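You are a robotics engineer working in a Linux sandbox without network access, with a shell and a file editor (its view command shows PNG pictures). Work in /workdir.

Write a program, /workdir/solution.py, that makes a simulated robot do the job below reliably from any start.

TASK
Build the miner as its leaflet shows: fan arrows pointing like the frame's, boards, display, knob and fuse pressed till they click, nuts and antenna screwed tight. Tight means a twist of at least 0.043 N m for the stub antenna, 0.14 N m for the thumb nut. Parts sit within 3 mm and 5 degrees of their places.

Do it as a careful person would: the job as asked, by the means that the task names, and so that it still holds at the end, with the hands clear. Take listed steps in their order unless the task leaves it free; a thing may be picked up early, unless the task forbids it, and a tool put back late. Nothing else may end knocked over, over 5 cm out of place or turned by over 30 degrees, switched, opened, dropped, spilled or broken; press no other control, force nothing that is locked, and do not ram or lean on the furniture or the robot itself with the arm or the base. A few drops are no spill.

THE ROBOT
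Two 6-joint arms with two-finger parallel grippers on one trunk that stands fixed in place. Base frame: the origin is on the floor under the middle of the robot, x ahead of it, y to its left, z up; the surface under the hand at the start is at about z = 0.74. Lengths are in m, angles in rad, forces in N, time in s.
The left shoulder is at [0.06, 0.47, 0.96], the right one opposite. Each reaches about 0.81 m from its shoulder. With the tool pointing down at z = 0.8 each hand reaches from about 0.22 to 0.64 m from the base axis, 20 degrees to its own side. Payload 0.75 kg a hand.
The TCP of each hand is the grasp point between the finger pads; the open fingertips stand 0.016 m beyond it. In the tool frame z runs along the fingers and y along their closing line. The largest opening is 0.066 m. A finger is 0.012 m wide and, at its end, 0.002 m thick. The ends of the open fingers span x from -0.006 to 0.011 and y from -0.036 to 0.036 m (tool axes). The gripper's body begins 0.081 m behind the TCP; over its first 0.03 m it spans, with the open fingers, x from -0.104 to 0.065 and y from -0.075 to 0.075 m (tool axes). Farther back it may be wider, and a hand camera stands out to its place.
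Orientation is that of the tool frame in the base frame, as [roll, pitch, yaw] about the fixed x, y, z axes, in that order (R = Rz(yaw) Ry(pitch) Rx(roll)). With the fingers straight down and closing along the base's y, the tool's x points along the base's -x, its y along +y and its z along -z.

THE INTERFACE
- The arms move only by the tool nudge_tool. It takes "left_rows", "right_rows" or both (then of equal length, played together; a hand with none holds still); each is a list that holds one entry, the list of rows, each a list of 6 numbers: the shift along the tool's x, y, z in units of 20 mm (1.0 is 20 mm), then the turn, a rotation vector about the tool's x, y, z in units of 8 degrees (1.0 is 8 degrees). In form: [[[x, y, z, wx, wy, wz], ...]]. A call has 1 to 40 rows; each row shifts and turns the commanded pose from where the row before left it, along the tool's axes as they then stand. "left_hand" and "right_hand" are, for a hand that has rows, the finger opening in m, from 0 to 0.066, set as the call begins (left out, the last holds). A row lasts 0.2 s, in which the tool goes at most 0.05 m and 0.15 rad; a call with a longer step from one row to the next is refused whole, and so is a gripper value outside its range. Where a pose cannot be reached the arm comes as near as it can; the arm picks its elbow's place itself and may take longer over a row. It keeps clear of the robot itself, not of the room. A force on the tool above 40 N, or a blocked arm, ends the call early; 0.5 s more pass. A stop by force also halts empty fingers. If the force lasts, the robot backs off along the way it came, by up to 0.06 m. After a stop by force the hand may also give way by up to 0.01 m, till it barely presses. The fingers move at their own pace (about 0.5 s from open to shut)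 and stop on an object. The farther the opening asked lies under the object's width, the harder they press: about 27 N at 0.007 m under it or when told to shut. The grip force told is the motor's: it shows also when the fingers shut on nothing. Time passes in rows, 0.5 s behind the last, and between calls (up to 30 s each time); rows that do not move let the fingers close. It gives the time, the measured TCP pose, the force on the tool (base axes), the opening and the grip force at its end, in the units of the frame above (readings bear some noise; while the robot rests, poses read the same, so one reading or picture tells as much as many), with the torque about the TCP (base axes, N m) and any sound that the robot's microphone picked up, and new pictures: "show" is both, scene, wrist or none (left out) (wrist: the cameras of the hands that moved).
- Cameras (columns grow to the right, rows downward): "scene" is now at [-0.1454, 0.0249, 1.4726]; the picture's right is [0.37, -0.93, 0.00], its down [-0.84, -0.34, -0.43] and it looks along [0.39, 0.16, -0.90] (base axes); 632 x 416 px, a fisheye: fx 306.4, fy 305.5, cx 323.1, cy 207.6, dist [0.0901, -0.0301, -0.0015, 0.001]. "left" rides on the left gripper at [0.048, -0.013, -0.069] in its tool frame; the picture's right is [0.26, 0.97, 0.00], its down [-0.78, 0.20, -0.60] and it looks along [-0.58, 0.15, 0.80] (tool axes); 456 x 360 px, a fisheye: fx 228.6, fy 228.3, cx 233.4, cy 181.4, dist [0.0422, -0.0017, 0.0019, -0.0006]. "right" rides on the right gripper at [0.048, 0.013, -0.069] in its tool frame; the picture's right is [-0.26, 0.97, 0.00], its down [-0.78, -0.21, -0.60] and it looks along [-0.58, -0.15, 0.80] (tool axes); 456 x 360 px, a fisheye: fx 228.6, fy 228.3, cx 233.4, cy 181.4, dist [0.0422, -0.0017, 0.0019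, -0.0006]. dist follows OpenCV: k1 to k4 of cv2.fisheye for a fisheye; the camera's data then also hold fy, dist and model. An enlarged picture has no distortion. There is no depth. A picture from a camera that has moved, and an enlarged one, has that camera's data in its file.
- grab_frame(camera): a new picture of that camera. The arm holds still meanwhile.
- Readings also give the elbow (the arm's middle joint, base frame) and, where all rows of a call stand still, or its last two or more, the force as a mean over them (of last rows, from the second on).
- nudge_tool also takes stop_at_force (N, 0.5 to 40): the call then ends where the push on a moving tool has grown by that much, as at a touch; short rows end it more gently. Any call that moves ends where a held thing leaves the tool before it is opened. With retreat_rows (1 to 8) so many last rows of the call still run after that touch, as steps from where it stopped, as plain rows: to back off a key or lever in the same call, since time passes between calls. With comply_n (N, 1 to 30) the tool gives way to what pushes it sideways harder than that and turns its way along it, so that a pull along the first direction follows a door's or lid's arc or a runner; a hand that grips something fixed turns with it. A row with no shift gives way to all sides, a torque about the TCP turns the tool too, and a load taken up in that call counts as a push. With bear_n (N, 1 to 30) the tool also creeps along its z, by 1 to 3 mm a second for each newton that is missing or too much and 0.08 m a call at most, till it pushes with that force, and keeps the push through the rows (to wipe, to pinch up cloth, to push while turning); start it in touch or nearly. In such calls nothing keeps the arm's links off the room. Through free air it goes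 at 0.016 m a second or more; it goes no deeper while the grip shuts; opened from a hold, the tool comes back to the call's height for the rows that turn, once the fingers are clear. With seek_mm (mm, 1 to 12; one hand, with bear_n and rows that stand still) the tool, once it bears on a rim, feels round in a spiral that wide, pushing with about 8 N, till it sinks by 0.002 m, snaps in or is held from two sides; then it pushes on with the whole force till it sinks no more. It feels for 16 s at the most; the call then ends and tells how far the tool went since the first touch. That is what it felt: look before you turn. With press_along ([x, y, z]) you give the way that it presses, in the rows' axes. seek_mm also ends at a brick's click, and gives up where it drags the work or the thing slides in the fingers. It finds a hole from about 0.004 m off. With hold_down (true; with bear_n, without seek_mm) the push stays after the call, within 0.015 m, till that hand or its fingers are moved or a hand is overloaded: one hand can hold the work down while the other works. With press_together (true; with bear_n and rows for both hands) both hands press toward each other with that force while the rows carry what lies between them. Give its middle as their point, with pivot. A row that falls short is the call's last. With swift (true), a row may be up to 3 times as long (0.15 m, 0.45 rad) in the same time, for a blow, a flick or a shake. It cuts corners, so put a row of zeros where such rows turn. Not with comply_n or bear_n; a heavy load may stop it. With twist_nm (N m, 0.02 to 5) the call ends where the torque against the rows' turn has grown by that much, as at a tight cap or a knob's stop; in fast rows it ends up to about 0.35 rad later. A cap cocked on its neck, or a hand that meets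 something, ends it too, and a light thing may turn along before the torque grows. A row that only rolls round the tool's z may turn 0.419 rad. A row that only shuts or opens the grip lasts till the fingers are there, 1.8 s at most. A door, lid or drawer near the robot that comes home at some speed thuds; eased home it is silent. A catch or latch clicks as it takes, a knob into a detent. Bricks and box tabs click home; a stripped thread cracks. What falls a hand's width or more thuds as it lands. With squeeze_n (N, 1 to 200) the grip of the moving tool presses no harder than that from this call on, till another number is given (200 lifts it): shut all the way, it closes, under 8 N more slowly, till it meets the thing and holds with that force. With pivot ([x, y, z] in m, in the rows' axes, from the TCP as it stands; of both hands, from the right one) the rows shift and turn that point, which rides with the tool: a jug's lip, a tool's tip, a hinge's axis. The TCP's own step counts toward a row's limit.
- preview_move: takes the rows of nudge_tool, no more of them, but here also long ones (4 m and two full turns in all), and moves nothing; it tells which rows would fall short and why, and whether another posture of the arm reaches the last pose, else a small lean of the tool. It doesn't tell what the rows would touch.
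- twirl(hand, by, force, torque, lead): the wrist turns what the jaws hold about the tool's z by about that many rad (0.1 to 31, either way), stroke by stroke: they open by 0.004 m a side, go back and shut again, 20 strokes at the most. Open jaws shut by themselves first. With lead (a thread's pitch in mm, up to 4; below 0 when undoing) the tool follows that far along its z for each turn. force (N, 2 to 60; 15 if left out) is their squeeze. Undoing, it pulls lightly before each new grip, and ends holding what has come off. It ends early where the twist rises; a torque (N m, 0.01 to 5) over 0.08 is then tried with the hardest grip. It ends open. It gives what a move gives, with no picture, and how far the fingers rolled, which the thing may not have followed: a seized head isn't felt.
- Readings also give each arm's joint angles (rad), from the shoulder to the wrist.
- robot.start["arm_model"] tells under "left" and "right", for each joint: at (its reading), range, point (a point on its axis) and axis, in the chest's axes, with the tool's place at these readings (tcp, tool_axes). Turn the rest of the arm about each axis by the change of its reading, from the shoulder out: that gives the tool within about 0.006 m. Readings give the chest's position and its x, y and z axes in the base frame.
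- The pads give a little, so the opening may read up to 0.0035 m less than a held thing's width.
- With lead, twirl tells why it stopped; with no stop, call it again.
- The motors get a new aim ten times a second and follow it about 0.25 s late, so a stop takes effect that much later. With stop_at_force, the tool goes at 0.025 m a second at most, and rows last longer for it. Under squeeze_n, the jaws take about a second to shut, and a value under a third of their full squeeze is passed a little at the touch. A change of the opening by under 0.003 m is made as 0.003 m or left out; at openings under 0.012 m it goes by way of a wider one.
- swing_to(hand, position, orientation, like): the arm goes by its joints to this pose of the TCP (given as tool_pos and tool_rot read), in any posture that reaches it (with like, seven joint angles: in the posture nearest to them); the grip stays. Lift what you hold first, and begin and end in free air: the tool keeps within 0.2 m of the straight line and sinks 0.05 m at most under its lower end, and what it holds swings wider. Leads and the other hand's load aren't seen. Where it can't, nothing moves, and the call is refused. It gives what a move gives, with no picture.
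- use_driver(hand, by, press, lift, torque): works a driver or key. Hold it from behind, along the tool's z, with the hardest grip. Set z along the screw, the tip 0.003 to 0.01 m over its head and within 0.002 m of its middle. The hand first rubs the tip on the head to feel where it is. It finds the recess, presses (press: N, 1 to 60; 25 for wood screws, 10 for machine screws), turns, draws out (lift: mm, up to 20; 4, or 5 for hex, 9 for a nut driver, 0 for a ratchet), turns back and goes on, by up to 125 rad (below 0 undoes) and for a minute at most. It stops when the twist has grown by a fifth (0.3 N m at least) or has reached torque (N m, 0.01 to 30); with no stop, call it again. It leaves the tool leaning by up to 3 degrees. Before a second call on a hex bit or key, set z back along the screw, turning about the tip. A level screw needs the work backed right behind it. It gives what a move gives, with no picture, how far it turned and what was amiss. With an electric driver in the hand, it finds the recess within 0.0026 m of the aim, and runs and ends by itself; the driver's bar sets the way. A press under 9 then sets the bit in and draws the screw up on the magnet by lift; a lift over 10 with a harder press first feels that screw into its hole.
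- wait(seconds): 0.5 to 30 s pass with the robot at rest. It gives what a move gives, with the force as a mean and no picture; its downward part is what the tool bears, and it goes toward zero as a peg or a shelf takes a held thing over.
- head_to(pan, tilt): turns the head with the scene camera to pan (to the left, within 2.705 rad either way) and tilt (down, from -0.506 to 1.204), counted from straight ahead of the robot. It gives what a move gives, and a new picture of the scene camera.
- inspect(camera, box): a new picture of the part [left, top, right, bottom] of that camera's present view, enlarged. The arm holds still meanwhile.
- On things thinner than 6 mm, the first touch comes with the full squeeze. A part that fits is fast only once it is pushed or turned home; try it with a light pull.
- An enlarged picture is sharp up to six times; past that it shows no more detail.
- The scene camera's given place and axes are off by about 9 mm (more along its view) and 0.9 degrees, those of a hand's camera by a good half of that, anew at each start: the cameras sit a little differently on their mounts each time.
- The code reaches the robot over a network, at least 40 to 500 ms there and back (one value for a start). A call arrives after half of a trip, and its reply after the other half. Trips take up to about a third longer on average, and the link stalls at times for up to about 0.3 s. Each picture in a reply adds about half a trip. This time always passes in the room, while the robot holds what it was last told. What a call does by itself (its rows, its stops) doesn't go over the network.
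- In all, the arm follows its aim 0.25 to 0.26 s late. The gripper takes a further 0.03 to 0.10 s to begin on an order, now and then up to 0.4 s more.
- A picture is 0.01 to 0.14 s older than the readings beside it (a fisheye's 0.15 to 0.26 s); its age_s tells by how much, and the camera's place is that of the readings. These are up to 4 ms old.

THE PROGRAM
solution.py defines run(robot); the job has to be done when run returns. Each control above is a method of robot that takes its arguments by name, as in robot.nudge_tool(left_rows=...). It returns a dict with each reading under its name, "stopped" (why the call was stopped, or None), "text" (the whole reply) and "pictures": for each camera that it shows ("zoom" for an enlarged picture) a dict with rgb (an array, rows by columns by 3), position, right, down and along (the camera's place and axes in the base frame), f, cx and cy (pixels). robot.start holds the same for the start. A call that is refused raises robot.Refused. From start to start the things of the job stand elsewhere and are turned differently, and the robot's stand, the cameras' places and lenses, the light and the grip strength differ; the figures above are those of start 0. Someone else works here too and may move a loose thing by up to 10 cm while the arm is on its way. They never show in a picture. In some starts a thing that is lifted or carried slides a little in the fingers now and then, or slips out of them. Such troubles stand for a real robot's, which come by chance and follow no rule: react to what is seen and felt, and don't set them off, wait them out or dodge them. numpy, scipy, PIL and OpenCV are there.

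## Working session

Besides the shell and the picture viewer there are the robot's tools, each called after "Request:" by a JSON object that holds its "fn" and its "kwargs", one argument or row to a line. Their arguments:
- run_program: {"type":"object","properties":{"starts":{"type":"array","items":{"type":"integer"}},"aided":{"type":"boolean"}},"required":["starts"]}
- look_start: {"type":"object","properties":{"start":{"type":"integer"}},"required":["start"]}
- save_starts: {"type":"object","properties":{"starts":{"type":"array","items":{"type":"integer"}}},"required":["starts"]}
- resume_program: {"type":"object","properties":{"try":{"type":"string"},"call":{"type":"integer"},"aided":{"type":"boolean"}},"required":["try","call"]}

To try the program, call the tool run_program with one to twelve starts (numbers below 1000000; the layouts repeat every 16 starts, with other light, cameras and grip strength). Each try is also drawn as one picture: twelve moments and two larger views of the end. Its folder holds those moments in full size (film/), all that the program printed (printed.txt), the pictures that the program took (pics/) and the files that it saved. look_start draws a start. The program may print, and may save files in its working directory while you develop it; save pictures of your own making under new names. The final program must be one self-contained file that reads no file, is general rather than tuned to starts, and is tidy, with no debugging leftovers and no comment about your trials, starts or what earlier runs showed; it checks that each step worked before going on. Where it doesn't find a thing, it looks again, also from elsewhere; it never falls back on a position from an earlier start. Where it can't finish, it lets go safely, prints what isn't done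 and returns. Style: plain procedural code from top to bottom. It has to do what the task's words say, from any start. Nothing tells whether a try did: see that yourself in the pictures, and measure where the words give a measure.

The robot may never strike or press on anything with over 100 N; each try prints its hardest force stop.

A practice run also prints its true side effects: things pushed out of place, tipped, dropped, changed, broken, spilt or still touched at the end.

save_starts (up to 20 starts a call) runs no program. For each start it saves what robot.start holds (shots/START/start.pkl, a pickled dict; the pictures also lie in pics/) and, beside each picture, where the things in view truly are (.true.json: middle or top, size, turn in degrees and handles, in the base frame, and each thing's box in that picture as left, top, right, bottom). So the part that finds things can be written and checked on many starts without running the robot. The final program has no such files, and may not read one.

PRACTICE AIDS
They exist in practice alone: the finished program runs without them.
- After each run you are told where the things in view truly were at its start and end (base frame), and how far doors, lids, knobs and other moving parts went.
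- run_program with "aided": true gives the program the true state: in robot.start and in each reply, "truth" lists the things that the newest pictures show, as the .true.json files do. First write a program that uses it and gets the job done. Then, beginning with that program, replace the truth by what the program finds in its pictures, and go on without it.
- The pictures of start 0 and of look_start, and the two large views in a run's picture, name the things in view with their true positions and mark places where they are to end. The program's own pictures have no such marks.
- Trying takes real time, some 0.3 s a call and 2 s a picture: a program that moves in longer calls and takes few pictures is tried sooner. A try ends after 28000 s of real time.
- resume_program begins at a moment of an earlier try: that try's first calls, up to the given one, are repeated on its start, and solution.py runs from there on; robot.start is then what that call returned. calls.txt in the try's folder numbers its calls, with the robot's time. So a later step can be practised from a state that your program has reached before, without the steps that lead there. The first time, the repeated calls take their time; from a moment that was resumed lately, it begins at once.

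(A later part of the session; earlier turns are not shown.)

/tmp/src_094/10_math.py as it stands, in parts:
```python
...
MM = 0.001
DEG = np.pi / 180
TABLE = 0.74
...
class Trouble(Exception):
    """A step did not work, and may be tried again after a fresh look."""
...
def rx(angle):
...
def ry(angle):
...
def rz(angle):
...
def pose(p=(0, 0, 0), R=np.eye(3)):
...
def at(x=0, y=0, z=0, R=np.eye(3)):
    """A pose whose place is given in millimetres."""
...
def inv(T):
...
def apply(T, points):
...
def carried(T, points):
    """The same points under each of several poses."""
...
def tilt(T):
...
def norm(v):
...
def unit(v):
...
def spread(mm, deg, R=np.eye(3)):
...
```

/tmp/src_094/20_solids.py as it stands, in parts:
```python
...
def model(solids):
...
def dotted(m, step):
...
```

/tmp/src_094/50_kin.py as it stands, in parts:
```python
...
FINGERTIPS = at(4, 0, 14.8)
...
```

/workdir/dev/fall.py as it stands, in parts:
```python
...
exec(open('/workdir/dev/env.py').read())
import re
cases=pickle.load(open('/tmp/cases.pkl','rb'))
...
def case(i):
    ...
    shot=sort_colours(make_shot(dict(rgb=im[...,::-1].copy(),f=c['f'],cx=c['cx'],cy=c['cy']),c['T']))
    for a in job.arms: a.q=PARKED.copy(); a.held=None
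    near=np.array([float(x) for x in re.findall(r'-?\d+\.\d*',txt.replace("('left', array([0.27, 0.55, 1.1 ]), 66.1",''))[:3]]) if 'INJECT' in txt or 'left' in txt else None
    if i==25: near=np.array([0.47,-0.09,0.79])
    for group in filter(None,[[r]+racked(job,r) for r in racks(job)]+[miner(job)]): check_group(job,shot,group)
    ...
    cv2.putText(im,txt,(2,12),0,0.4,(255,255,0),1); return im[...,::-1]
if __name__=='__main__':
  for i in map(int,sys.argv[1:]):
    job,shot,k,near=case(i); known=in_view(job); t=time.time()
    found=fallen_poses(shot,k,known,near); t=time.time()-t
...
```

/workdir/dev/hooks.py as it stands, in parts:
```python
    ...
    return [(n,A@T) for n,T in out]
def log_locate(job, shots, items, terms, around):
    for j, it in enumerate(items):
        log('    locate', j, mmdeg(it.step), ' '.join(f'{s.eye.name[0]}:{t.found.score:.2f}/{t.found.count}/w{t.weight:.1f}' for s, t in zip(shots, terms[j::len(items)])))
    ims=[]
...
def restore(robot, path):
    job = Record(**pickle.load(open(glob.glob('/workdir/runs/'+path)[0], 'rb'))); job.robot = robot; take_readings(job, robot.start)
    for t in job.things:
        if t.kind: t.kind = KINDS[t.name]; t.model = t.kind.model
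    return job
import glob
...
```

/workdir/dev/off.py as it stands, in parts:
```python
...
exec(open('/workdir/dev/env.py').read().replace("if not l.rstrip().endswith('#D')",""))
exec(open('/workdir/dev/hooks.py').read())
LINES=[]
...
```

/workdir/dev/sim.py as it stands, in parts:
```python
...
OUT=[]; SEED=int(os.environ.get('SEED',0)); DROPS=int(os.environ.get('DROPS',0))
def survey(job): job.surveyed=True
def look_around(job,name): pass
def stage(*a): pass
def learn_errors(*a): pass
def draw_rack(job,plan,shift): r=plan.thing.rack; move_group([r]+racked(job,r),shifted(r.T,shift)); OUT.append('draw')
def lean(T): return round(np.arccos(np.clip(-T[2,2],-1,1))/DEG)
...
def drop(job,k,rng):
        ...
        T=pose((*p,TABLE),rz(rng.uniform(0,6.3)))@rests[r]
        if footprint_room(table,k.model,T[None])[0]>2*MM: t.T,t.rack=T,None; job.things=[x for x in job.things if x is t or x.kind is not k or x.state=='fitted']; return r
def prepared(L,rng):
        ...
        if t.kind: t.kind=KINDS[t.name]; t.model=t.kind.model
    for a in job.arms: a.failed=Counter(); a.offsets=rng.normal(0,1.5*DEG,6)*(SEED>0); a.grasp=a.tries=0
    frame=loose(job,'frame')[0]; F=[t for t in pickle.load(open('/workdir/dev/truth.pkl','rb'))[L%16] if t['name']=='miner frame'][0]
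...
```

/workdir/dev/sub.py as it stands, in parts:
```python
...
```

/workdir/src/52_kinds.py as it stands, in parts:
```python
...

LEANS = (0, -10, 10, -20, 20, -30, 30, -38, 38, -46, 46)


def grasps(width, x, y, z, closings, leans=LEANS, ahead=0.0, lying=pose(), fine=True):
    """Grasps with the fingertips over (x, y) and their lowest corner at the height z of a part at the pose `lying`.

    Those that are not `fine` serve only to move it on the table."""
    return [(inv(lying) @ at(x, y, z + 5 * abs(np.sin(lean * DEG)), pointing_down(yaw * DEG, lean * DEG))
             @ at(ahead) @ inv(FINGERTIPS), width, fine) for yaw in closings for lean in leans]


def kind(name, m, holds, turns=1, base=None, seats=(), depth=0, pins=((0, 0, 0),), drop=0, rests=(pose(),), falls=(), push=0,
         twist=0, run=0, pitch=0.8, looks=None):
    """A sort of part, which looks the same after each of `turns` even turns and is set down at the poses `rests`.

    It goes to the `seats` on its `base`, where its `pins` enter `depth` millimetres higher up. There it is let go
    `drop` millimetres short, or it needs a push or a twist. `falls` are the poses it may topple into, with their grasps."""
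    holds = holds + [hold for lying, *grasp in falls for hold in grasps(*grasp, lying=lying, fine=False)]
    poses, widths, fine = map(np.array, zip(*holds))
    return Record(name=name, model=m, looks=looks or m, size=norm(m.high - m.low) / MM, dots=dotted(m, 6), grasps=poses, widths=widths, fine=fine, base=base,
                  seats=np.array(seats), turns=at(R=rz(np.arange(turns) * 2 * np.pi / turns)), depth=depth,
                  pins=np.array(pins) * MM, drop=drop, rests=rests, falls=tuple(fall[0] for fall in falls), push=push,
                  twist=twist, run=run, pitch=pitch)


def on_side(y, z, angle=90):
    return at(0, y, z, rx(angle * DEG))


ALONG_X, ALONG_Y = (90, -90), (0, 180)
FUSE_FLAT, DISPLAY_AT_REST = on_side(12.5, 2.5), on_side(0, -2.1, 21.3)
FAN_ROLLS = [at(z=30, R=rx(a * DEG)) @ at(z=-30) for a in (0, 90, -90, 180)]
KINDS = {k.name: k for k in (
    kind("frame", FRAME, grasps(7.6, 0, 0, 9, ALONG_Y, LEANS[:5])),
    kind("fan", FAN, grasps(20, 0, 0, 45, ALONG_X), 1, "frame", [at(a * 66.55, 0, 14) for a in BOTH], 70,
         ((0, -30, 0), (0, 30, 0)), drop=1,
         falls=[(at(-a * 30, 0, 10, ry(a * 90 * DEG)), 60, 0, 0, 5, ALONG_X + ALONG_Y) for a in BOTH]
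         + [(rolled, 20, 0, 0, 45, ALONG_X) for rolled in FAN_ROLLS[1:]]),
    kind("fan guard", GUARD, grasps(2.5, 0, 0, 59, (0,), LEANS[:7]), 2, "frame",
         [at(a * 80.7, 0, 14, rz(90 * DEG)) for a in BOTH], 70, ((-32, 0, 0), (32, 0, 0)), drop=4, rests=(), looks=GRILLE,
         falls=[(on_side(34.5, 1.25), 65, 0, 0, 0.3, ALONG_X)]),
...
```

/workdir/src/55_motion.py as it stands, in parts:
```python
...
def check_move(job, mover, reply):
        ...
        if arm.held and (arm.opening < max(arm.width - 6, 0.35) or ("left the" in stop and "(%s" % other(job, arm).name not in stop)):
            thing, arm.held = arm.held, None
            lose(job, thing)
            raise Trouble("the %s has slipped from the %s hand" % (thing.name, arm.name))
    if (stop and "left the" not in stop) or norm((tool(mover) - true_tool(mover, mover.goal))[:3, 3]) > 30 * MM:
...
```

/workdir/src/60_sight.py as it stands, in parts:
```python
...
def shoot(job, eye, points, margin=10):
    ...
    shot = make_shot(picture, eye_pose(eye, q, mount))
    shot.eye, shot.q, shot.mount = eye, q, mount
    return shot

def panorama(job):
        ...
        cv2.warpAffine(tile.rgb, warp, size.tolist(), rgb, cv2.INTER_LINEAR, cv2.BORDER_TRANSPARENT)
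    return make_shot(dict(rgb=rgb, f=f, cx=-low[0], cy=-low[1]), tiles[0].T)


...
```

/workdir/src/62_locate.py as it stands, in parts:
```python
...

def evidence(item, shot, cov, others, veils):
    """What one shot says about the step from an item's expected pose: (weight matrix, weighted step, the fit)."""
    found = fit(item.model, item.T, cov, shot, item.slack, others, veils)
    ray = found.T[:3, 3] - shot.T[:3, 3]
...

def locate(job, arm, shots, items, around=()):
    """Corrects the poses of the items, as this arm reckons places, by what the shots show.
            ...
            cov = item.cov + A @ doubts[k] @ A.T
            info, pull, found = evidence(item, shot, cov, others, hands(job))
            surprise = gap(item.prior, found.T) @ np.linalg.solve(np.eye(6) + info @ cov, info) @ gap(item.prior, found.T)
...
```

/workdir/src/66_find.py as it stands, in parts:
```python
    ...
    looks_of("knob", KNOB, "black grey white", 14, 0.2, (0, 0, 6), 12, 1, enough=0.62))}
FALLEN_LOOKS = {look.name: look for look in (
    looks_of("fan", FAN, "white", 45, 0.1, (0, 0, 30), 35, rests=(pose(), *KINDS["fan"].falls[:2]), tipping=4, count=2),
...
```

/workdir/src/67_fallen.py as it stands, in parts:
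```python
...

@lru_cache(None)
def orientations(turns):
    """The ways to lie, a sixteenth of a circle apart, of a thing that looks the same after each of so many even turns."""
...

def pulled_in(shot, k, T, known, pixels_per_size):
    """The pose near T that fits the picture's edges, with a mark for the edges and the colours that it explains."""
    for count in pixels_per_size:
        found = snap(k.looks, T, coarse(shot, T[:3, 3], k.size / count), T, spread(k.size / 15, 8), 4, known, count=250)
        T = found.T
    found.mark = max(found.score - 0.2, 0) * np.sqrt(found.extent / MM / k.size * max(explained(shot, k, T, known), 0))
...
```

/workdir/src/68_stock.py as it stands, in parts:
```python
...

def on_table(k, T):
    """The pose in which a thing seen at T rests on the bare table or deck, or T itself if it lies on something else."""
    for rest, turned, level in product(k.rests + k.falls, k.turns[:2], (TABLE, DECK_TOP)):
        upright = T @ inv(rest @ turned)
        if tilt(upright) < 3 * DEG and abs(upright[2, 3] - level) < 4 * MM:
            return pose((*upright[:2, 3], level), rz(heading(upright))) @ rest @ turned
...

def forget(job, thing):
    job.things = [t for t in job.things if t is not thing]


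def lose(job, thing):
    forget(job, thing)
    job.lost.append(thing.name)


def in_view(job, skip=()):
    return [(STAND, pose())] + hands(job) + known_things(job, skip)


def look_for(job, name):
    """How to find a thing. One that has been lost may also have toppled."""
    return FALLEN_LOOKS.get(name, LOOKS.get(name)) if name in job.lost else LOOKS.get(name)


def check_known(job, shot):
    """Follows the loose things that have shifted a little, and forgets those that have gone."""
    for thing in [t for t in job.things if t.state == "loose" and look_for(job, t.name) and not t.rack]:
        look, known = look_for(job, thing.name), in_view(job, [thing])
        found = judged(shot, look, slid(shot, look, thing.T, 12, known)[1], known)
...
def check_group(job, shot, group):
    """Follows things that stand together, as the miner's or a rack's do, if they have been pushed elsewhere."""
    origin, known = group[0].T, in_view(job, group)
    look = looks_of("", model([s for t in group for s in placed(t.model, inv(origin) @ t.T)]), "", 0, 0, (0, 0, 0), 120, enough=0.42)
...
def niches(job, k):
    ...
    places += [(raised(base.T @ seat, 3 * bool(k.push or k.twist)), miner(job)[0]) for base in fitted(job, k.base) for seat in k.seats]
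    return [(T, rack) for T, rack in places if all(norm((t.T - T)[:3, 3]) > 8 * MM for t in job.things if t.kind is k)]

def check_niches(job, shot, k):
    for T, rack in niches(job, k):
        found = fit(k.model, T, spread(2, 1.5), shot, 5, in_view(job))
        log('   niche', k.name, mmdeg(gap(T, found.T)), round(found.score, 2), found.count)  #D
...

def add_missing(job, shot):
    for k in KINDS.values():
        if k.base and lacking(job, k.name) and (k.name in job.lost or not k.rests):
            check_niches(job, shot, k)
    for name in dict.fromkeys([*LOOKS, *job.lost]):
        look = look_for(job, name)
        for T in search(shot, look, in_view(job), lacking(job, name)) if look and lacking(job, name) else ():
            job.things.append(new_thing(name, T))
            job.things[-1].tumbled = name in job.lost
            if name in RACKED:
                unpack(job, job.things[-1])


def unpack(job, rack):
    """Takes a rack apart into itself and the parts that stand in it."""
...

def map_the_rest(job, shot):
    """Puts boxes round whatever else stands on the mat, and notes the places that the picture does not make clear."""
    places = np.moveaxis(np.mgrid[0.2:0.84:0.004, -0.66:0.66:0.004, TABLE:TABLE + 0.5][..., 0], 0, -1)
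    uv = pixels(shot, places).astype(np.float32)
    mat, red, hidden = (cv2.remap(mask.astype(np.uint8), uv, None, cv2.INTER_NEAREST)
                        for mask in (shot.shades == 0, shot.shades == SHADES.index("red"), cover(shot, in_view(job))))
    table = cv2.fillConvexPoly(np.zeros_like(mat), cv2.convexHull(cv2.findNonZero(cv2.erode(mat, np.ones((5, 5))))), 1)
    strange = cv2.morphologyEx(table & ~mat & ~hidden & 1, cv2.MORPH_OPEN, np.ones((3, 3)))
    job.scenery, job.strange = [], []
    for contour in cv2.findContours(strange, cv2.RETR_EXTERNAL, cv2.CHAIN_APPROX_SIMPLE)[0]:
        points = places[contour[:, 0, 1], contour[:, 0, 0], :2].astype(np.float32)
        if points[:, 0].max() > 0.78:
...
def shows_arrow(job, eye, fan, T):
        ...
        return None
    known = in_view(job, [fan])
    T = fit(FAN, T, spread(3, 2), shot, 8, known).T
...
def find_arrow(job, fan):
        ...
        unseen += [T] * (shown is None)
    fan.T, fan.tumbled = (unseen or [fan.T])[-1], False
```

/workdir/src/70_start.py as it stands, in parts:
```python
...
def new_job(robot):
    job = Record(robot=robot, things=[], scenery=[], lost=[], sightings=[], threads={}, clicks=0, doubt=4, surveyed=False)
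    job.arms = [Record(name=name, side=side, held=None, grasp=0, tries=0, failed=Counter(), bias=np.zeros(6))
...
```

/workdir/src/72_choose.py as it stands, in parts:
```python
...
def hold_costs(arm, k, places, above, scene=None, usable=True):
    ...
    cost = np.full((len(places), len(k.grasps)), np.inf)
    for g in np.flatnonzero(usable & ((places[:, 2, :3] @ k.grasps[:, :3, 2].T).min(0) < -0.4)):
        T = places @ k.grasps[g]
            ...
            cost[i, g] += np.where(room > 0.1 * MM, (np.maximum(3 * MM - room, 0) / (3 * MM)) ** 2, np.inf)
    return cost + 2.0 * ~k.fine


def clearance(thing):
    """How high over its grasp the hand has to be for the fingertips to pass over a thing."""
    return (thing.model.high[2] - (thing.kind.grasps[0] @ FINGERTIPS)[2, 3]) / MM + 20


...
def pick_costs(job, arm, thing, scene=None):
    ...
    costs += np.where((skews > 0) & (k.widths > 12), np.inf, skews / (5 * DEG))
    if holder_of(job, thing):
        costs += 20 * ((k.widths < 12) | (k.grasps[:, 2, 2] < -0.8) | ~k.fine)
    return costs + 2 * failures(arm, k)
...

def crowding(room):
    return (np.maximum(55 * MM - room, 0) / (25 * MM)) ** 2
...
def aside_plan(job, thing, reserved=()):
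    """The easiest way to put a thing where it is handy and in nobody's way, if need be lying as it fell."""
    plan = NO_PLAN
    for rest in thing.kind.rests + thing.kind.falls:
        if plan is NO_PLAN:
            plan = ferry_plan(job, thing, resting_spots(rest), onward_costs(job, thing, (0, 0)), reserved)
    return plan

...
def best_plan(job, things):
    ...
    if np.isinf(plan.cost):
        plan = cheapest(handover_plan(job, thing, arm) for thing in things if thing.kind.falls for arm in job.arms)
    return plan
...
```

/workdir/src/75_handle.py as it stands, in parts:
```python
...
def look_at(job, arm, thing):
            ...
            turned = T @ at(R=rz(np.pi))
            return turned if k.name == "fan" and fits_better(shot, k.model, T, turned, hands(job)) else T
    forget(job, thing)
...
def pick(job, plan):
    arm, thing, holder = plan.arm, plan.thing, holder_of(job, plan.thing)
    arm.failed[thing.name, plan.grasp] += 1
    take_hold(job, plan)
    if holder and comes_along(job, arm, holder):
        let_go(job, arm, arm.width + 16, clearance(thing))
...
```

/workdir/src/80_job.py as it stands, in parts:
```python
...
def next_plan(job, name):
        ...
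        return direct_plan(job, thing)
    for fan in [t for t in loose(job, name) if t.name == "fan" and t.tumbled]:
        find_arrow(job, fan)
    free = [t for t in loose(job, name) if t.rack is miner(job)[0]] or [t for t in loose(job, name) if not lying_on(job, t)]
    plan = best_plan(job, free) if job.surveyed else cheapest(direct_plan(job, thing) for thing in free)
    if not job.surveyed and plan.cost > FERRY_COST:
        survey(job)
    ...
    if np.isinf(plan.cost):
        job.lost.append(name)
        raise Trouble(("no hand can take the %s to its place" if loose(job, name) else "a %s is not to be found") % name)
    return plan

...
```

```bash
cd /workdir && cat > /tmp/e1.py <<'EOF'
exec(open('dev/sub.py').read())
# ---- kinds
cut('52','LEANS = ',None,'''LEANS = (0, -10, 10, -20, 20, -30, 30, -38, 38, -46, 46)


def grasps(width, x, y, z, closings, leans=LEANS, ahead=0.0, lying=pose(), fine=True):
    """Grasps with the fingertips over (x, y) and their lowest corner at the height z of a part at the pose `lying`.

    Those that are not `fine` serve only to move it on the table."""
    return [(inv(lying) @ at(x, y, z + 5 * abs(np.sin(lean * DEG)), pointing_down(yaw * DEG, lean * DEG))
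             @ at(ahead) @ inv(FINGERTIPS), width, fine) for yaw in closings for lean in leans]


def kind(name, m, holds, turns=1, base=None, seats=(), depth=0, pins=((0, 0, 0),), drop=0, rests=(pose(),), falls=(),
         blocks=(), push=0, twist=0, run=0, pitch=0.8, looks=None):
    """A sort of part, which looks the same after each of `turns` even turns and is set down at the poses `rests`.

    It goes to the `seats` on its `base`, where its `pins` enter `depth` millimetres higher up. There it is let go
    `drop` millimetres short, or it needs a push or a twist. If it falls, it may come to lie at the poses `falls`;
    it is then taken by one of its `blocks`, which are boxes with the axes along which the fingers can shut on them."""
    poses, widths, fine = map(np.array, zip(*holds))
    return Record(name=name, model=m, looks=looks or m, size=norm(m.high - m.low) / MM, dots=dotted(m, 6), grasps=poses,
                  widths=widths, fine=fine, extra=2.0 * ~fine, off_table={}, base=base, seats=np.array(seats),
                  turns=at(R=rz(np.arange(turns) * 2 * np.pi / turns)), depth=depth, pins=np.array(pins) * MM, drop=drop,
                  rests=rests, falls=falls, blocks=blocks, push=push, twist=twist, run=run, pitch=pitch)


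def on_side(y, z, angle=90):
    return at(0, y, z, rx(angle * DEG))


def on_end(x, z, angle=-90):
    return at(x, 0, z, ry(angle * DEG))


ALONG_X, ALONG_Y = (90, -90), (0, 180)
FUSE_FLAT, DISPLAY_AT_REST, BAR_OVER = on_side(12.5, 2.5), on_side(0, -2.1, 21.3), on_side(0, 8, 180)
FAN_ROLLS = [at(z=30, R=rx(a * DEG)) @ at(z=-30) for a in (0, 90, -90, 180)]
KINDS = {k.name: k for k in (
    kind("frame", FRAME, grasps(7.6, 0, 0, 9, ALONG_Y, LEANS[:5])),
    kind("fan", FAN, grasps(20, 0, 0, 45, ALONG_X), 1, "frame", [at(a * 66.55, 0, 14) for a in BOTH], 70,
         ((0, -30, 0), (0, 30, 0)), drop=1, falls=(on_end(30, 10), on_end(-30, 10, 90), *FAN_ROLLS[1:]),
         blocks=[("x", -10, 10, -28, 28, 0, 60), ("y", -10, 10, -30, 30, 3, 57), ("z", -10, 10, -27, 27, 0, 60)]),
    kind("fan guard", GUARD, grasps(2.5, 0, 0, 59, (0,), LEANS[:7]), 2, "frame",
         [at(a * 80.7, 0, 14, rz(90 * DEG)) for a in BOTH], 70, ((-32, 0, 0), (32, 0, 0)), drop=4, rests=(), looks=GRILLE,
         falls=(on_side(34.5, 1.25),), blocks=[("xy", -32.5, 32.5, -1.25, 1.25, 0, 69)]),
    kind("hash board", BOARD, grasps(1.7, -11, 0, 51, ALONG_Y, LEANS[:5]), 1, "frame",
         [at(0, y, 10.5) for y in (0, 22, -22)], 36.4, ((-51, 0, 7), (51, 0, 7)), rests=(), push=34, looks=FINNED_BOARD,
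         falls=(on_side(35.2, 10.9), on_side(-35.2, 1.9, -88)),
         blocks=[("yz", -51.5, 51.5, -0.85, 0.85, 7, 63.4), ("y", -44, 44, -10.9, 1.4, 10, 47.6),
                 ("z", -44, 44, -10.9, -0.85, 10, 47.6)]),
    kind("bus bar", BAR, grasps(12, 0, 0, 1.5, (0,)) + grasps(60, 0, 0, 1.5, (90,), fine=False), 2, "frame",
         [at(a * 30, 0, 74.8, rz(90 * DEG)) for a in BOTH], 7.7, ((-22, 0, 0), (22, 0, 0)),
         falls=(on_side(4, 6),), blocks=[("xyz", -30, 30, -6, 6, 0, 8)]),
    kind("side panel", PANEL, grasps(3.2, 0, 0, 63, (0,), LEANS[:9]), 2, "frame", [at(0, a * 39.5, 6.2) for a in BOTH], 77.8,
         ((-60, 0, 0), (60, 0, 0)), drop=2, rests=(), blocks=[("y", -60, 60, -1.6, 1.6, 0, 77)]),
    kind("deck", DECK, grasps(7.6, 0, 30, 14, ALONG_Y), 1, "frame", [at(0, 0, 84)], 8.4, ((-70, -38, 0), (70, 38, 0)),
         blocks=[("y", -33.8, 33.8, 26.2, 33.8, 20, 27.9), ("z", -85, 85, -45, 45, 0, 2)]),
    kind("thumb nut", NUT, grasps(19.8, 0, 0, 5.5, (0,), ahead=1.5), 18, "deck", [at(a * 70, a * 38, 2) for a in BOTH], 6.4,
         twist=0.14, run=36, falls=(on_side(0, 13, 180), on_end(8, 9.9)),
         blocks=[("y", -0.5, 0.5, -9.9, 9.9, 4, 13), ("z", -4, 4, -4, 4, 0, 13)]),
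    kind("control board", CONTROL, grasps(6, -10, 6, 2.6, ALONG_Y, LEANS[:7]) + grasps(16.4, -10, 6, 2.6, ALONG_X, fine=False)
         + grasps(6, -10, 6, 2.6, ALONG_Y, LEANS[7:], fine=False), 1, "deck", [at(-6, -16, 8.4)], 4.1,
         ((-28, 16, 0), (28, -16, 0)), push=30, blocks=[("yz", -32, 32, -20, 20, 0, 1.6)]),
    kind("display", DISPLAY, grasps(36, 0, 3, 4.5, ALONG_X) + grasps(20, 0, -2.8, 1.5, ALONG_Y, lying=DISPLAY_AT_REST, fine=False),
         1, "control board", [at(-10, 0, 3.2)], 5.6, ((-6, 6, 0), (6, 6, 0)), rests=(DISPLAY_AT_REST,), push=30,
         falls=(on_side(0, 12, 180),), blocks=[("xyz", -18, 18, -10, 10, 6, 12)]),
    kind("knob", KNOB, grasps(15.8, 0, 0, 3, (0,), ahead=1), 18, "control board", [at(20, 2, 8)], 9.1, push=30,
         falls=(on_side(0, 13.6, 180), on_end(7, 7.9)), blocks=[("y", -0.5, 0.5, -7.9, 7.9, 0, 13.3), ("z", -5, 5, -5, 5, 0, 13.6)]),
    kind("antenna", ANTENNA, grasps(12.6, 0, 0, 11, (0,), ahead=1.5), 18, "deck", [at(-64, 24, 5)], 5.3, twist=0.043, run=18,
         falls=(on_end(20, 6.4),), blocks=[("y", -0.5, 0.5, -6.3, 6.3, 2, 32)]),
    kind("fuse", FUSE, grasps(5, 0, 0, 10.5, (0,), LEANS[:5]) + grasps(19.1, 0, 0, 10.5, (90,), LEANS[:5])
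         + grasps(19.1, 0, -0.5, 0.9, ALONG_X, lying=FUSE_FLAT) + grasps(18.7, 0, 3, 0.7, ALONG_Y, lying=FUSE_FLAT, fine=False),
         2, "deck", [at(59, -22, 5.5)], 6.5, ((-7, 0, 0), (7, 0, 0)), rests=(FUSE_FLAT,), push=30,
         falls=(on_side(0, 18.7, 180), on_end(12.5, 9.55)), blocks=[("xy", -9.55, 9.55, -2.5, 2.5, 6.4, 18.7)]))}
''')
cut('66','FALLEN_LOOKS = ',None,'')
# ---- sight
sub('60','''    shot.eye, shot.q, shot.mount = eye, q, mount
''','''    shot.eye, shot.q, shot.mount, shot.hands = eye, q, mount, hands(job)
''')
sub('60','''    return make_shot(dict(rgb=rgb, f=f, cx=-low[0], cy=-low[1]), tiles[0].T)
''','''    shot = make_shot(dict(rgb=rgb, f=f, cx=-low[0], cy=-low[1]), tiles[0].T)
    shot.eye, shot.hands = job.head, hands(job)
    return shot
''')
sub('62','evidence(item, shot, cov, others, hands(job))','evidence(item, shot, cov, others, shot.hands)')
sub('62','def evidence(item, shot, cov, others, veils):','def evidence(item, shot, cov, others):')
sub('62','item.slack, others, veils)','item.slack, others, shot.hands)')
sub('62','evidence(item, shot, cov, others, shot.hands)','evidence(item, shot, cov, others)')
sub('62','def locate(job, arm, shots','def locate(job, arm, shots')
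sub('55','''            thing, arm.held = arm.held, None
            lose(job, thing)''','''            thing, arm.held = arm.held, None
            thing.T = tool(arm) @ arm.grip
            lose(job, thing)''')
sub('70','lost=[], ','lost=[], last_seen={}, searches=0, ')
# ---- fallen
sub('67','''def pulled_in(shot, k, T, known, pixels_per_size):
    """The pose near T that fits the picture's edges, with a mark for the edges and the colours that it explains."""
    for count in pixels_per_size:
        found = snap(k.looks, T, coarse(shot, T[:3, 3], k.size / count), T, spread(k.size / 15, 8), 4, known, count=250)
''','''def pulled_in(shot, k, T, known, pixels_per_size, looseness=1.0):
    """The pose near T that fits the picture's edges, with a mark for the edges and the colours that it explains."""
    doubt = spread(k.size / 15, 8) * looseness ** 2
    for count in pixels_per_size:
        found = snap(k.looks, T, coarse(shot, T[:3, 3], k.size / count), T, doubt, 4, known, count=250)
''')
# ---- stock
sub('68','''def on_table(k, T):
    """The pose in which a thing seen at T rests on the bare table or deck, or T itself if it lies on something else."""
''','''def on_table(k, T, leaning=3 * DEG):
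    """The pose in which a thing seen at T rests on the bare table or deck, or T itself if it lies on something else."""
''')
sub('68','if tilt(upright) < 3 * DEG and','if tilt(upright) < leaning and')
cut('68','def forget(','def check_known','''def forget(job, thing):
    """Strikes a thing off the list. One that has tumbled will need a search for a part that may lie anyhow."""
    if any(t is thing for t in job.things):
        job.things, job.last_seen[thing.name] = [t for t in job.things if t is not thing], apply(thing.T, thing.model.middle)
        job.lost += [thing.name] * thing.tumbled


def lose(job, thing):
    thing.tumbled = bool(thing.kind.blocks)
    forget(job, thing)


def in_view(job, shot, skip=()):
    return [(STAND, pose())] + shot.hands + known_things(job, skip)


''')
sub('68','''t.state == "loose" and look_for(job, t.name) and not t.rack]:
        look, known = look_for(job, thing.name), in_view(job, [thing])''','''t.state == "loose" and t.name in LOOKS and not t.rack and not t.tumbled]:
        look, known = LOOKS[thing.name], in_view(job, shot, [thing])''')
sub('68','in_view(job, group)','in_view(job, shot, group)')
sub('68','for t in job.things if t.kind is k)]','for t in job.things if t.name == k.name)]')
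sub('68','shot, 5, in_view(job))','shot, 5, in_view(job, shot))')
cut('68','def add_missing','def unpack','''def add_missing(job, shot):
    """Adds the things that a picture shows standing as they should, except for those that are known to have fallen."""
    for k in KINDS.values():
        if not k.rests and lacking(job, k.name) and k.name not in job.lost:
            check_niches(job, shot, k)
    for name, look in LOOKS.items():
        for T in search(shot, look, in_view(job, shot), lacking(job, name)) if lacking(job, name) and name not in job.lost else ():
            job.things.append(new_thing(name, T))
            if name in RACKED:
                unpack(job, job.things[-1])


''')
sub('68','cover(shot, in_view(job))','cover(shot, in_view(job, shot))')
sub('68','''    map_the_rest(job, shot)
    job.surveyed = True
    log_survey(job, shot)  #D
''','''    map_the_rest(job, shot)
    log_survey(job, shot)  #D
    while job.lost:
        if lacking(job, job.lost[0]):
            find_fallen(job, KINDS[job.lost[0]], shot)
            map_the_rest(job, shot)
        del job.lost[0]
    for thing in [t for t in job.things if t.tumbled and t.state == "loose"]:
        add_pinches(job, thing)
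    job.surveyed = True
''')
sub('68','in_view(job, [fan])','in_view(job, shot, [fan])')
sub('68','''    fan.T, fan.tumbled = (unseen or [fan.T])[-1], False
''','''    fan.T = (unseen or [fan.T])[-1]


def cross_checked(job, arm, k, T, shots):
    """The pose near T on which a far and a near view of a part agree, with a mark for how well it explains both."""
    for slack in (min(k.size / 4, 12), 4):
        item = sought(k.looks, T, spread(slack / 2, 4), slack)
        locate(job, arm, shots, [item], known_things(job))
        T = item.T
    far, near = (pulled_in(shot, k, T, in_view(job, shot), (45, 90, 180), 0.3) for shot in shots)
    niche = next(((place, rack) for place, rack in niches(job, k) if apart(k, T, place) < 5 * MM), None)
    log('   rival', k.name, (apply(T, k.model.middle) / MM).round(), round(tilt(T) / DEG), np.round([far.mark, far.score, near.mark, near.score], 2), bool(niche))  #D
    return Record(T=T, niche=niche, mark=(far.mark + near.mark + 0.15 * bool(niche)) * (near.score > 0.4))


def add_fallen(job, k, found):
    T = found.T @ BAR_OVER if k.name == "bus bar" and found.T[2, 2] < 0 else found.T
    if len(k.turns) > 2:
        T = T @ at(R=rz(np.arctan2(T[2, 1], T[2, 0])))
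    thing = new_thing(k.name, on_table(k, T, max(3 * DEG, 3.5 / k.size)))
    thing.T, thing.rack = found.niche or (thing.T, None)
    thing.tumbled = not found.niche
    job.things.append(thing)
    log('  FOUND', k.name, (apply(thing.T, k.model.middle) / MM).round(), 'up', thing.T[2, :3], 'snapped', on_table(k, thing.T) is not thing.T, bool(found.niche), round(found.mark, 2))  #D
    if k.name == "fan":
        find_arrow(job, thing)


def find_fallen(job, k, overview):
    """Looks for a fallen part in the head's view, and then with a hand's camera where it seems to be or may be hidden."""
    near, job.searches = job.last_seen.get(k.name, np.array([0.4, 0, TABLE])), job.searches + 1
    rivals = [f.T for f in fallen_poses(overview, k, in_view(job, overview), near) if f.mark > 0.08]
    places = np.array([*(apply(T, k.model.middle) for T in rivals), (*near[:2], min(near[2], TABLE + 40 * MM)),
                       *sorted([*job.strange, *job.blind], key=lambda place: norm(place - near))])
    for _ in range(6):
        arm = job.arms[int(places[0, 1] < 0)]
        watch(job, arm, places[:1], [other(job, arm).q], (80, 62, 45)[job.searches % 3], (0.2, 0.25, 0.31))
        shot = shoot(job, arm.eye, places[0], 50 + 0.6 * k.size)
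        if shot:
            seen = [f.T for f in fallen_poses(sort_colours(shot), k, in_view(job, shot), places[0]) if f.mark > 0.08]
            checked = [cross_checked(job, arm, k, T, (overview, shot)) for T in rivals + seen + [T for T, _ in niches(job, k)]]
            best = max(checked, key=lambda f: f.mark, default=None)
            log_fallen(job, k, overview, shot, best)  #D
            if best and best.mark > 0.2:
                return add_fallen(job, k, best)
        places = places[norm(places - places[0]) > 50 * MM]
        if not len(places):
            return
''')
# ---- choose
sub('72','np.flatnonzero(usable & ((places','np.flatnonzero(usable & np.isfinite(k.extra) & ((places')
sub('72','    return cost + 2.0 * ~k.fine\n','    return cost + k.extra\n')
sub('72','FINGERTIPS)[2, 3]) / MM + 20\n','''FINGERTIPS)[2, 3]) / MM + 20 + 8 * thing.tumbled


DEPTHS = np.array([-42, -28, -16, -9, -4, -1, 1.2, 2.2, 3.2, 4.5, 6.5, 9, 12])


def pinch_sites(k, T):
    """Where the fingers can shut on a part at the pose T: the width, the axes with z up and y across, and x, top and bottom in them."""
    for axes, *sides in k.blocks:
        low, high = np.reshape(sides, (3, 2)).T
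        for across in np.eye(3)[["xyz".index(axis) for axis in axes]]:
            up = unit(T[2, :3] * (1 - across) + 1e-9 * np.roll(across, 1))
            R = np.array([np.cross(across, up), across, up])
            points = (np.array(list(product(*np.linspace(low, high, 25).T))) - (low + high) / 2) @ R.T
            reach = points[:, 0].max()
            for x in reach * np.array([0, -0.8, 0.8, -0.33, 0.33][:1 + 2 * (reach > 12) + 2 * (reach > 40)]):
                heights = points[np.abs(points[:, 0] - x) < 3, 2]
                yield across @ (high - low), pose(R=R) @ at(*-(low + high) / 2), x, heights.max(), heights.min()


def add_pinches(job, thing):
    """Gives a part that has tumbled more grasps, which suit the way it lies and go as deep as there is room."""
    k, scene, holds = KINDS[thing.name], obstacles(job, [thing]), []
    for width, lying, x, top, bottom in pinch_sites(k, thing.T):
        depths = DEPTHS[DEPTHS < top - bottom + 6]
        ways = np.array([[G for G, _, _ in grasps(width, x, 0, top - depth, ALONG_Y, (0, -20, 20, -35, 35, -46, 46, -58, 58), lying=lying)]
                         for depth in depths])
        for way in ways.swapaxes(0, 1):
            T, depth = thing.T @ way, 0
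            if T[0, 2, 2] < -0.4 and any(np.isfinite(strain(arm, T[-1])) for arm in job.arms):
                free = ((hand_room(job.arms[0], T, least_opening(width), scene) > 0.4 * MM)
                        & (distances(carried(way, hand_dots(1, round(width + 1))[0]), [(k.model, pose())]).min(-1) > -0.3 * MM))
                depth = max(depths[np.logical_and.accumulate(free)], default=0)
            G = way[np.argmax(depths == depth)]
            lever = norm(apply(lying, (G @ FINGERTIPS)[:3, 3] - k.model.middle)[:1] - lying[0, 3])
            holds.append((G, width, False, 2 + (max(5 - depth, 0) / 1.5) ** 2 + lever / (40 * MM) if depth > 0 else np.inf))
    more = {name: np.concatenate([vars(k)[name], values]) for name, values in zip(("grasps", "widths", "fine", "extra"), zip(*holds))}
    thing.kind = Record(**{**vars(k), **more, "off_table": {}})
    log('  pinches', thing.name, Counter(np.round(thing.kind.widths[np.isfinite(thing.kind.extra) & ~thing.kind.fine], 1).tolist()))  #D
''')
sub('72','''    if holder_of(job, thing):
        costs +=''','''    costs[1:, len(KINDS[k.name].grasps):] = np.inf
    if holder_of(job, thing):
        costs +=''')
cut('72','@lru_cache(None)\ndef off_table','def crowding','''def off_table(side, k, level):
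    """Which grasps of a part keep the hand off the table. `level` is that row of the part's pose which gives heights."""
    if (side, *level) not in k.off_table:
        hands = (hand_dots(side, round(least_opening(width))) for width in k.widths)
        k.off_table[(side, *level)] = np.array([(apply(G, dots) @ level[:3] + level[3] - extra).min() > TABLE + 0.1 * MM
                                                for G, (dots, extra) in zip(k.grasps, hands)])
    return k.off_table[(side, *level)]


def spot_costs(arm, thing, spots, scene=None, usable=True):
    """The cost of each grasp (columns) of a thing on each spot (rows) of the table, which is taken as bare without a scene."""
    usable = usable & off_table(arm.side, thing.kind, spots[0, 2].round(5))
    return hold_costs(arm, thing.kind, spots, clearance(thing), scene, usable)


''')
sub('72','for thing in things if thing.kind.falls for arm','for thing in things if thing.tumbled or not thing.kind.rests for arm')
# ---- handle
sub('75','''    arm.failed[thing.name, plan.grasp] += 1
    take_hold(job, plan)
''','''    thing.tumbled |= bool(thing.kind.blocks) and sum(failures(a, thing.kind).sum() for a in job.arms) > 1
    arm.failed[thing.name, plan.grasp] += 1
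    try:
        take_hold(job, plan)
    except Trouble:
        if thing.tumbled:
            forget(job, thing)
        raise
''')
sub('75','fits_better(shot, k.model, T, turned, hands(job))','fits_better(shot, k.model, T, turned, shot.hands)')
# ---- job
sub('80','''    for fan in [t for t in loose(job, name) if t.name == "fan" and t.tumbled]:
        find_arrow(job, fan)
''','')
sub('80','''    plan = best_plan(job, free) if job.surveyed else cheapest(direct_plan(job, thing) for thing in free)
''','''    plan = NO_PLAN
    for things in ([t for t in free if t.tumbled], [t for t in free if not t.tumbled]):
        if np.isinf(plan.cost):
            plan = best_plan(job, things) if job.surveyed else cheapest(direct_plan(job, thing) for thing in things)
''')
sub('80','''        job.lost.append(name)
        raise Trouble(("no hand can take the %s to its place" if loose(job, name) else "a %s is not to be found") % name)
''','''        for thing in free:
            lose(job, thing)
        job.lost += [name] * (not free)
        raise Trouble(("no hand can take the %s to its place" if free else "a %s is not to be found") % name)
''')
EOF
python3 /tmp/e1.py && cat >> dev/hooks.py <<'EOF'
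def log_fallen(job, k, overview, shot, best):
    NPIC[0] += 1; ims = []
    for s in (overview, shot):
        im = overlay(s, [(k.looks, best.T)] if best else [], 1, in_view(job, s))
        if s is overview:
            u, v = pixels(s, apply(best.T, k.model.middle) if best else on_level(shot, shot.size / 2, TABLE)[0]); h = int(50 + k.size * 1.2)
            im = cv2.getRectSubPix(im, (2 * h, 2 * h), (float(u), float(v)))
        ims.append(cv2.resize(im, (500, 500)))
    cv2.imwrite(f'o{NPIC[0]:03d}_fallen.jpg', np.hstack(ims)[..., ::-1])
    pickle.dump(dict(picture=dict(rgb=shot.rgb, f=shot.f, cx=shot.centre[0], cy=shot.centre[1]), T=shot.T, hands=[(a.side, a.opening, tool(a)) for a in job.arms]), open(f'f{NPIC[0]:03d}.pkl', 'wb'))
EOF
python3 - <<'EOF'
p='/workdir/dev/hooks.py'; s=open(p).read()
s=s.replace("def log_locate(job, shots, items, terms, around):\n","def log_locate(job, shots, items, terms, around):\n    if shots and shots[0].size[0] > 1000: return\n")
s=s.replace("""    for t in job.things:
        if t.kind: t.kind = KINDS[t.name]; t.model = t.kind.model
    return job""","""    job.last_seen = getattr(job, 'last_seen', {}); job.searches = getattr(job, 'searches', 0); job.threads = getattr(job, 'threads', {})
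    for a in job.arms: a.tries = getattr(a, 'tries', 0)
    for t in job.things:
        if t.kind and not (t.tumbled and hasattr(t.kind, 'extra')): t.kind = KINDS[t.name]; t.model = t.kind.model
    return job""")
open(p,'w').write(s)
EOF
grep -n "hands(job)" src/*.py | cut -c1-150; grep -n "def pose" -A6 src/10_math.py; grep -n "^from\|^import" src/10_math.py; cat dev/off.py | head -30
```

```text
src/60_sight.py:38:    shot.eye, shot.q, shot.mount, shot.hands = eye, q, mount, hands(job)
src/60_sight.py:54:    shot.eye, shot.hands = job.head, hands(job)
src/60_sight.py:58:def hands(job):
src/70_start.py:38:    found = max((fit(FRAME, T @ at(R=rz(a)), spread(slack / 2, slack / 8), shot, slack, veils=hands(job)) for a in turns),
61:def pose(p=(0, 0, 0), R=np.eye(3)):
62-    T = np.zeros(np.broadcast_shapes(np.shape(p)[:-1], np.shape(R)[:-2]) + (4, 4))
63-    T[..., :3, :3], T[..., :3, 3], T[..., 3, 3] = R, p, 1
64-    return T
65-
66-
67-def at(x=0, y=0, z=0, R=np.eye(3)):
1:from collections import Counter
2:from functools import lru_cache
3:from itertools import permutations, product
4:from types import SimpleNamespace as Record
6:import cv2
7:import numpy as np
8:from scipy.linalg import block_diag
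9:from scipy.spatial.transform import Rotation
"""offline job from a saved panorama"""
import sys,os
os.makedirs('/tmp/off',exist_ok=True); os.chdir('/tmp/off')
exec(open('/workdir/dev/env.py').read().replace("if not l.rstrip().endswith('#D')",""))
exec(open('/workdir/dev/hooks.py').read())
LINES=[]
def log(*a): LINES.append(' '.join(map(str,a)))
def offline(S):
    job=Record(**load(f'06[23]_start{S}/cp_*pan.pkl')); job.lost=[]; d=load(f'06[23]_start{S}/s001_pan.pkl'); s=sort_colours(make_shot(d['picture'],d['T']))
    add_missing(job,s); map_the_rest(job,s); NPIC[0]=S-1; log_survey(job,s); return job,s
```

```bash
cd /workdir && cat > /tmp/e2.py <<'EOF'
exec(open('dev/sub.py').read())
sub('72','''            lever = norm(apply(lying, (G @ FINGERTIPS)[:3, 3] - k.model.middle)[:1] - lying[0, 3])
''','''            lever = abs(lying[0, :3] @ ((G @ FINGERTIPS)[:3, 3] - k.model.middle))
''')
sub('68','''    if k.name == "fan":
        find_arrow''','''    if k.name == "fan" and thing.tumbled:
        find_arrow''')
p='/workdir/dev/sim.py'; s=open(p).read()
s=s.replace("def survey(job): job.surveyed=True","""def survey(job):
    job.surveyed=True
    for t in job.things:
        if t.tumbled and t.state=='loose': add_pinches(job,t)
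def lose(job,t): t.tumbled=True; job.surveyed=False""")
s=s.replace("t.T,t.rack=T,None; job.things=[x for x in job.things if x is t or x.kind is not k or x.state=='fitted']; return r","t.T,t.rack,t.tumbled=T,None,True; job.things=[x for x in job.things if x is t or x.kind is not k or x.state=='fitted']; survey(job); return r")
s=s.replace("    for a in job.arms: a.failed=Counter()","    job.last_seen={}\n    for a in job.arms: a.failed=Counter()")
open(p,'w').write(s)
p='/workdir/dev/fall.py'; s=open(p).read()
s=s.replace("    for a in job.arms: a.q=PARKED.copy(); a.held=None\n","    for a in job.arms: a.q=PARKED.copy(); a.held=None\n    shot.hands=hands(job); shot.eye=job.head; job.last_seen={}\n").replace("known=in_view(job)","known=in_view(job,shot)")
open(p,'w').write(s)
EOF
python3 /tmp/e2.py; cat > dev/fallplan.py <<'EOF'
"""fallplan.py i j ...: offline plans for the parts that really fell"""
import sys
ARGS=sys.argv[1:]; sys.argv=sys.argv[:1]
exec(open('/workdir/dev/sim.py').read())
src=open('/workdir/dev/fall.py').read(); exec(src[src.index('import re'):src.index("if __name__")])
def find_arrow(job,fan): pass
for i in map(int,ARGS):
    job,shot,k,near=case(i); OUT.clear(); LINES.clear()
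    try: T=pickle.load(open(f'/tmp/off/fallen{i}.pkl','rb'))
    except OSError: T=fallen_poses(shot,k,in_view(job,shot),near)[0].T; pickle.dump(T,open(f'/tmp/off/fallen{i}.pkl','wb'))
    niche=next(((p,r) for p,r in niches(job,k) if apart(k,T,p)<5*MM),None)
    add_fallen(job,k,Record(T=T,niche=niche,mark=0)); map_the_rest(job,shot); t=job.things[-1]
    job.things=[x for x in job.things if x is t or x.name!=k.name or x.state=='fitted' or x.rack]
    t0=time.time(); survey(job); t1=time.time()-t0
    if fitted(job,k.base):
        for _ in range(4):
            if t.state!='fitted' and not any('FAIL' in o for o in OUT): fit_one(job,k)
    print(i,k.name,(apply(T,k.model.middle)/MM).round(),'up',T[2,:3].round(2),bool(niche),[l[l.index('{'):] for l in LINES if 'pinches' in l and '{' in l][:1],f'{t1:.0f}+{time.time()-t0-t1:.0f}s',' '.join(OUT),flush=True)
EOF
nproc; cat dev/all.sh; python3 /tmp/cases.py | cut -c1-60 | wc -l; (seq 0 25 | OMP_NUM_THREADS=1 OPENBLAS_NUM_THREADS=1 xargs -P 4 -n 1 python3 dev/fallplan.py 2>&1 | sort -n | tail -40)
```

```text
2
#!/bin/bash
# all.sh script first last: runs on two cores
export OMP_NUM_THREADS=1 OPENBLAS_NUM_THREADS=1
seq $2 $3 | xargs -P2 -n4 python3 /workdir/dev/$1 2>&1 | sort -n
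26
0 knob [427.  89. 751.] up [-0.02  0.07  1.  ] False ['{15.8: 4})'] 2+0s 
1 hash board [274. 234. 769.] up [0.09 0.93 0.36] False ['{56.4: 34, 37.6: 1})'] 17+18s HANDboarL11/r23/z0.90
2 deck [432. -38. 756.] up [-0.01  0.14  0.99] False ['{56.4: 6})'] 14+0s 
3 thumb nut [376.   3. 744.] up [ 0.01 -0.02  1.  ] False ['{56.4: 6})'] 17+3s 
4 control board [ 356. -138.  750.] up [ 0.   -0.01  1.  ] False ['{56.4: 6})'] 16+1s 
5 fan [276. 192. 767.] up [-0. -0.  1.] False ['{20.0: 43, 60.0: 10})'] 3+1s 
6 hash board [316.  49. 763.] up [0.04 0.91 0.41] False ['{56.4: 3})'] 20+190s FAIL[hash board @[338.  23.] l:131 room7.7 hash board lean31 seat1, r:35 room9.0 frame lean31 seat0]
7 hash board [251. 148. 776.] up [ 0.02 -0.07  1.  ] False ['{1.7: 38, 12.3: 14})'] 13+1s 
8 thumb nut [443. -59. 744.] up [-0.01 -0.01  1.  ] False ['{19.8: 4})'] 1+2s 
9 knob [ 397. -416.  749.] up [0.04 0.06 1.  ] False ['{15.8: 15})'] 1+3s 
10 antenna [ 362. -386.  763.] up [-0. -0.  1.] False ['{12.6: 14})'] 1+1s 
11 thumb nut [398. 357. 746.] up [0.01 0.   1.  ] False ['{19.8: 5})'] 1+0s 
12 side panel [482. 190. 756.] up [-0.22  0.97  0.09] False ['{19.8: 4})'] 0+30s SHOVEpaneL SHOVEpaneL SHOVEpaneL SHOVEpaneL SHOVEpaneL SHOVEpaneL SHOVEpaneL FAIL[side panel @[570.  74.] l:reach0, r:reach0]
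13 deck [427.  31. 752.] up [ 0.01 -0.01  1.  ] False ['{19.8: 4})'] 2+0s 
14 control board [ 454. -177.  751.] up [ 0.   -0.02  1.  ] False ['{19.8: 4})'] 4+0s 
15 fuse [ 409. -373.  741.] up [-0.03  1.    0.07] False ['{18.7: 22, 19.1: 12})'] 0+19s >fuseR15 fuseL9
16 hash board [341. 181. 770.] up [0.   0.78 0.63] False ['{56.4: 19})'] 13+14s HANDboarL14/r15/z0.90
17 bus bar [ 703. -295.  746.] up [-0.    0.02 -1.  ] False ['{60.0: 11, 12.0: 2})'] 0+3s barR11
18 thumb nut [ 612. -393.  749.] up [-0.29  0.58  0.76] False ['{60.0: 11, 8.0: 2})'] 1+1s 
19 bus bar [ 460. -155.  748.] up [ 0.01 -0.03  1.  ] False ['{12.0: 18, 60.0: 11})'] 2+1s 
20 control board [ 537. -285.  748.] up [-0.   -0.01  1.  ] False ['{16.4: 22, 6.0: 8})'] 1+0s 
21 fuse [456. -92. 740.] up [-0.01  1.   -0.  ] False ['{18.7: 22, 19.1: 8})'] 0+4s fuseL9
22 fuse [512. -92. 744.] up [0.   1.   0.03] False ['{18.7: 22, 19.1: 4})'] 0+13s >fuseR15 fuseL9
23 thumb nut [399.  38. 744.] up [-0. -0.  1.] False ['{19.8: 10})'] 1+2s 
24 fan [648. 204. 774.] up [ 0.05 -0.01  1.  ] False ['{20.0: 10, 60.0: 6})'] 1+0s 
25 bus bar [466. -84. 745.] up [-0.   -0.02  1.  ] False ['{60.0: 17, 12.0: 16})'] 1+0s 
```

```bash
cd /workdir && cat dev/fall.sh; dev/fall.sh 1 6 16 12 | tail -5
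```

```text
#!/bin/bash
cd /workdir; rm -f /tmp/fall_*.jpg; export OMP_NUM_THREADS=1 OPENBLAS_NUM_THREADS=1
echo "$@" | tr ' ' '\n' | xargs -P2 -n1 python3 dev/fall.py 2>&1 | sed 's/np.float64//g' | grep -v '^ ' | sort -n | uniq | head -40
python3 - <<'P'
import cv2,glob,numpy as np
ims=[cv2.imread(f) for f in sorted(glob.glob('/tmp/fall_*.jpg'))]; ims+=[np.zeros_like(ims[0])]*(-len(ims)%4)
cv2.imwrite('/workdir/dev/m.jpg',np.vstack([np.hstack(ims[i:i+4]) for i in range(0,len(ims),4)]))
P
1 hash board 11.1s [((0.04), (0.28), 69), ((0.03), (0.26), 76), ((0.03), (0.26), 68)] [274. 234. 769.]
6 hash board 11.8s [((0.43), (0.66), 66), ((0.05), (0.27), 106), ((0.05), (0.26), 107)] [316.  49. 763.]
12 side panel 4.5s [((0.14), (0.54), 85), ((0.14), (0.54), 86), ((0.14), (0.55), 100)] [482. 190. 756.]
16 hash board 11.8s [((0.31), (0.57), 51), ((0.09), (0.36), 134), ((0.07), (0.32), 10)] [341. 181. 770.]
```

View /workdir/dev/m.jpg

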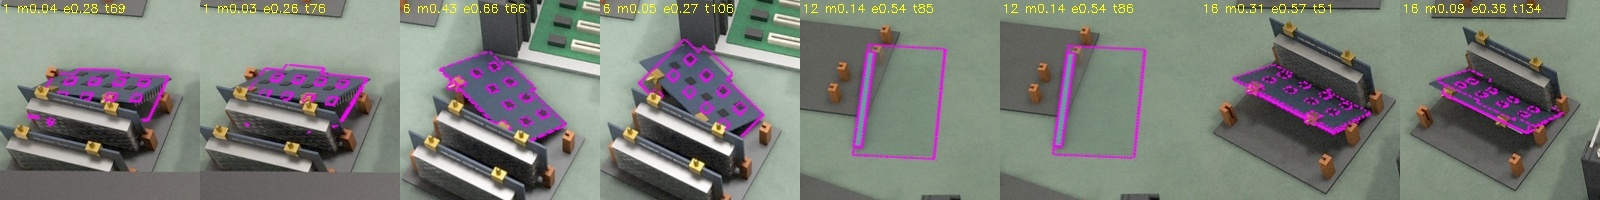

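```bash
cd /workdir && cat > /tmp/t6.py <<'EOF'
import sys
sys.argv=['x']
exec(open('/workdir/dev/fallplan.py').read())
i=6
job,shot,k,near=case(i); T=pickle.load(open(f'/tmp/off/fallen{i}.pkl','rb'))
add_fallen(job,k,Record(T=T,niche=None,mark=0)); map_the_rest(job,shot); t=job.things[-1]
print([(x.name,x.state,bool(x.rack),x.tumbled) for x in job.things if x.name=='hash board'], len(job.scenery), [ (np.round(T[:3,3],3), (m.high-m.low).round(3)) for m,T in job.scenery if T[0,3]<.6])
job.things=[x for x in job.things if x is t or x.name!=k.name]
t0=time.time(); add_pinches(job,t); print(time.time()-t0, LINES[-1])
for a in job.arms:
    c=pick_costs(job,a,t)[0]
    for g in np.flatnonzero(np.isfinite(c)): print(a.name,g,t.kind.widths[g],((t.kind.grasps[g]@FINGERTIPS)[:3,3]/MM).round(),t.kind.grasps[g][:3,2].round(2),c[g].round(1),t.kind.extra[g].round(1))
    t0=time.time(); p=handover_plan(job,t,a); print(p.cost,time.time()-t0)
t0=time.time(); p=aside_plan(job,t,[(t.model,t.T)]); print(p.cost,time.time()-t0)
EOF
python3 /tmp/t6.py 2>&1 | tail -60
```

```text
[('hash board', 'loose', True, False), ('hash board', 'loose', True, False), ('hash board', 'loose', False, True)] 4 [(array([0.59, 0.11, 0.74]), array([0.32, 0.12, 0.28]))]
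5.776012659072876   pinches hash board Counter({56.4: 3})
left 163 56.4 [17. -6. 35.] [-0.04 -1.    0.  ] 4.1 2.4
left 165 56.4 [17.  1. 35.] [ 0.3  -0.95  0.  ] 11.3 8.8
left 182 56.4 [-17.   1.  35.] [-0.38 -0.92  0.  ] 11.8 8.8
inf 0.4068286418914795
right 163 56.4 [17. -6. 35.] [-0.04 -1.    0.  ] 3.4 2.4
right 182 56.4 [-17.   1.  35.] [-0.38 -0.92  0.  ] 10.4 8.8
inf 0.2486863136291504
9.243895708301123 0.10019040107727051
```

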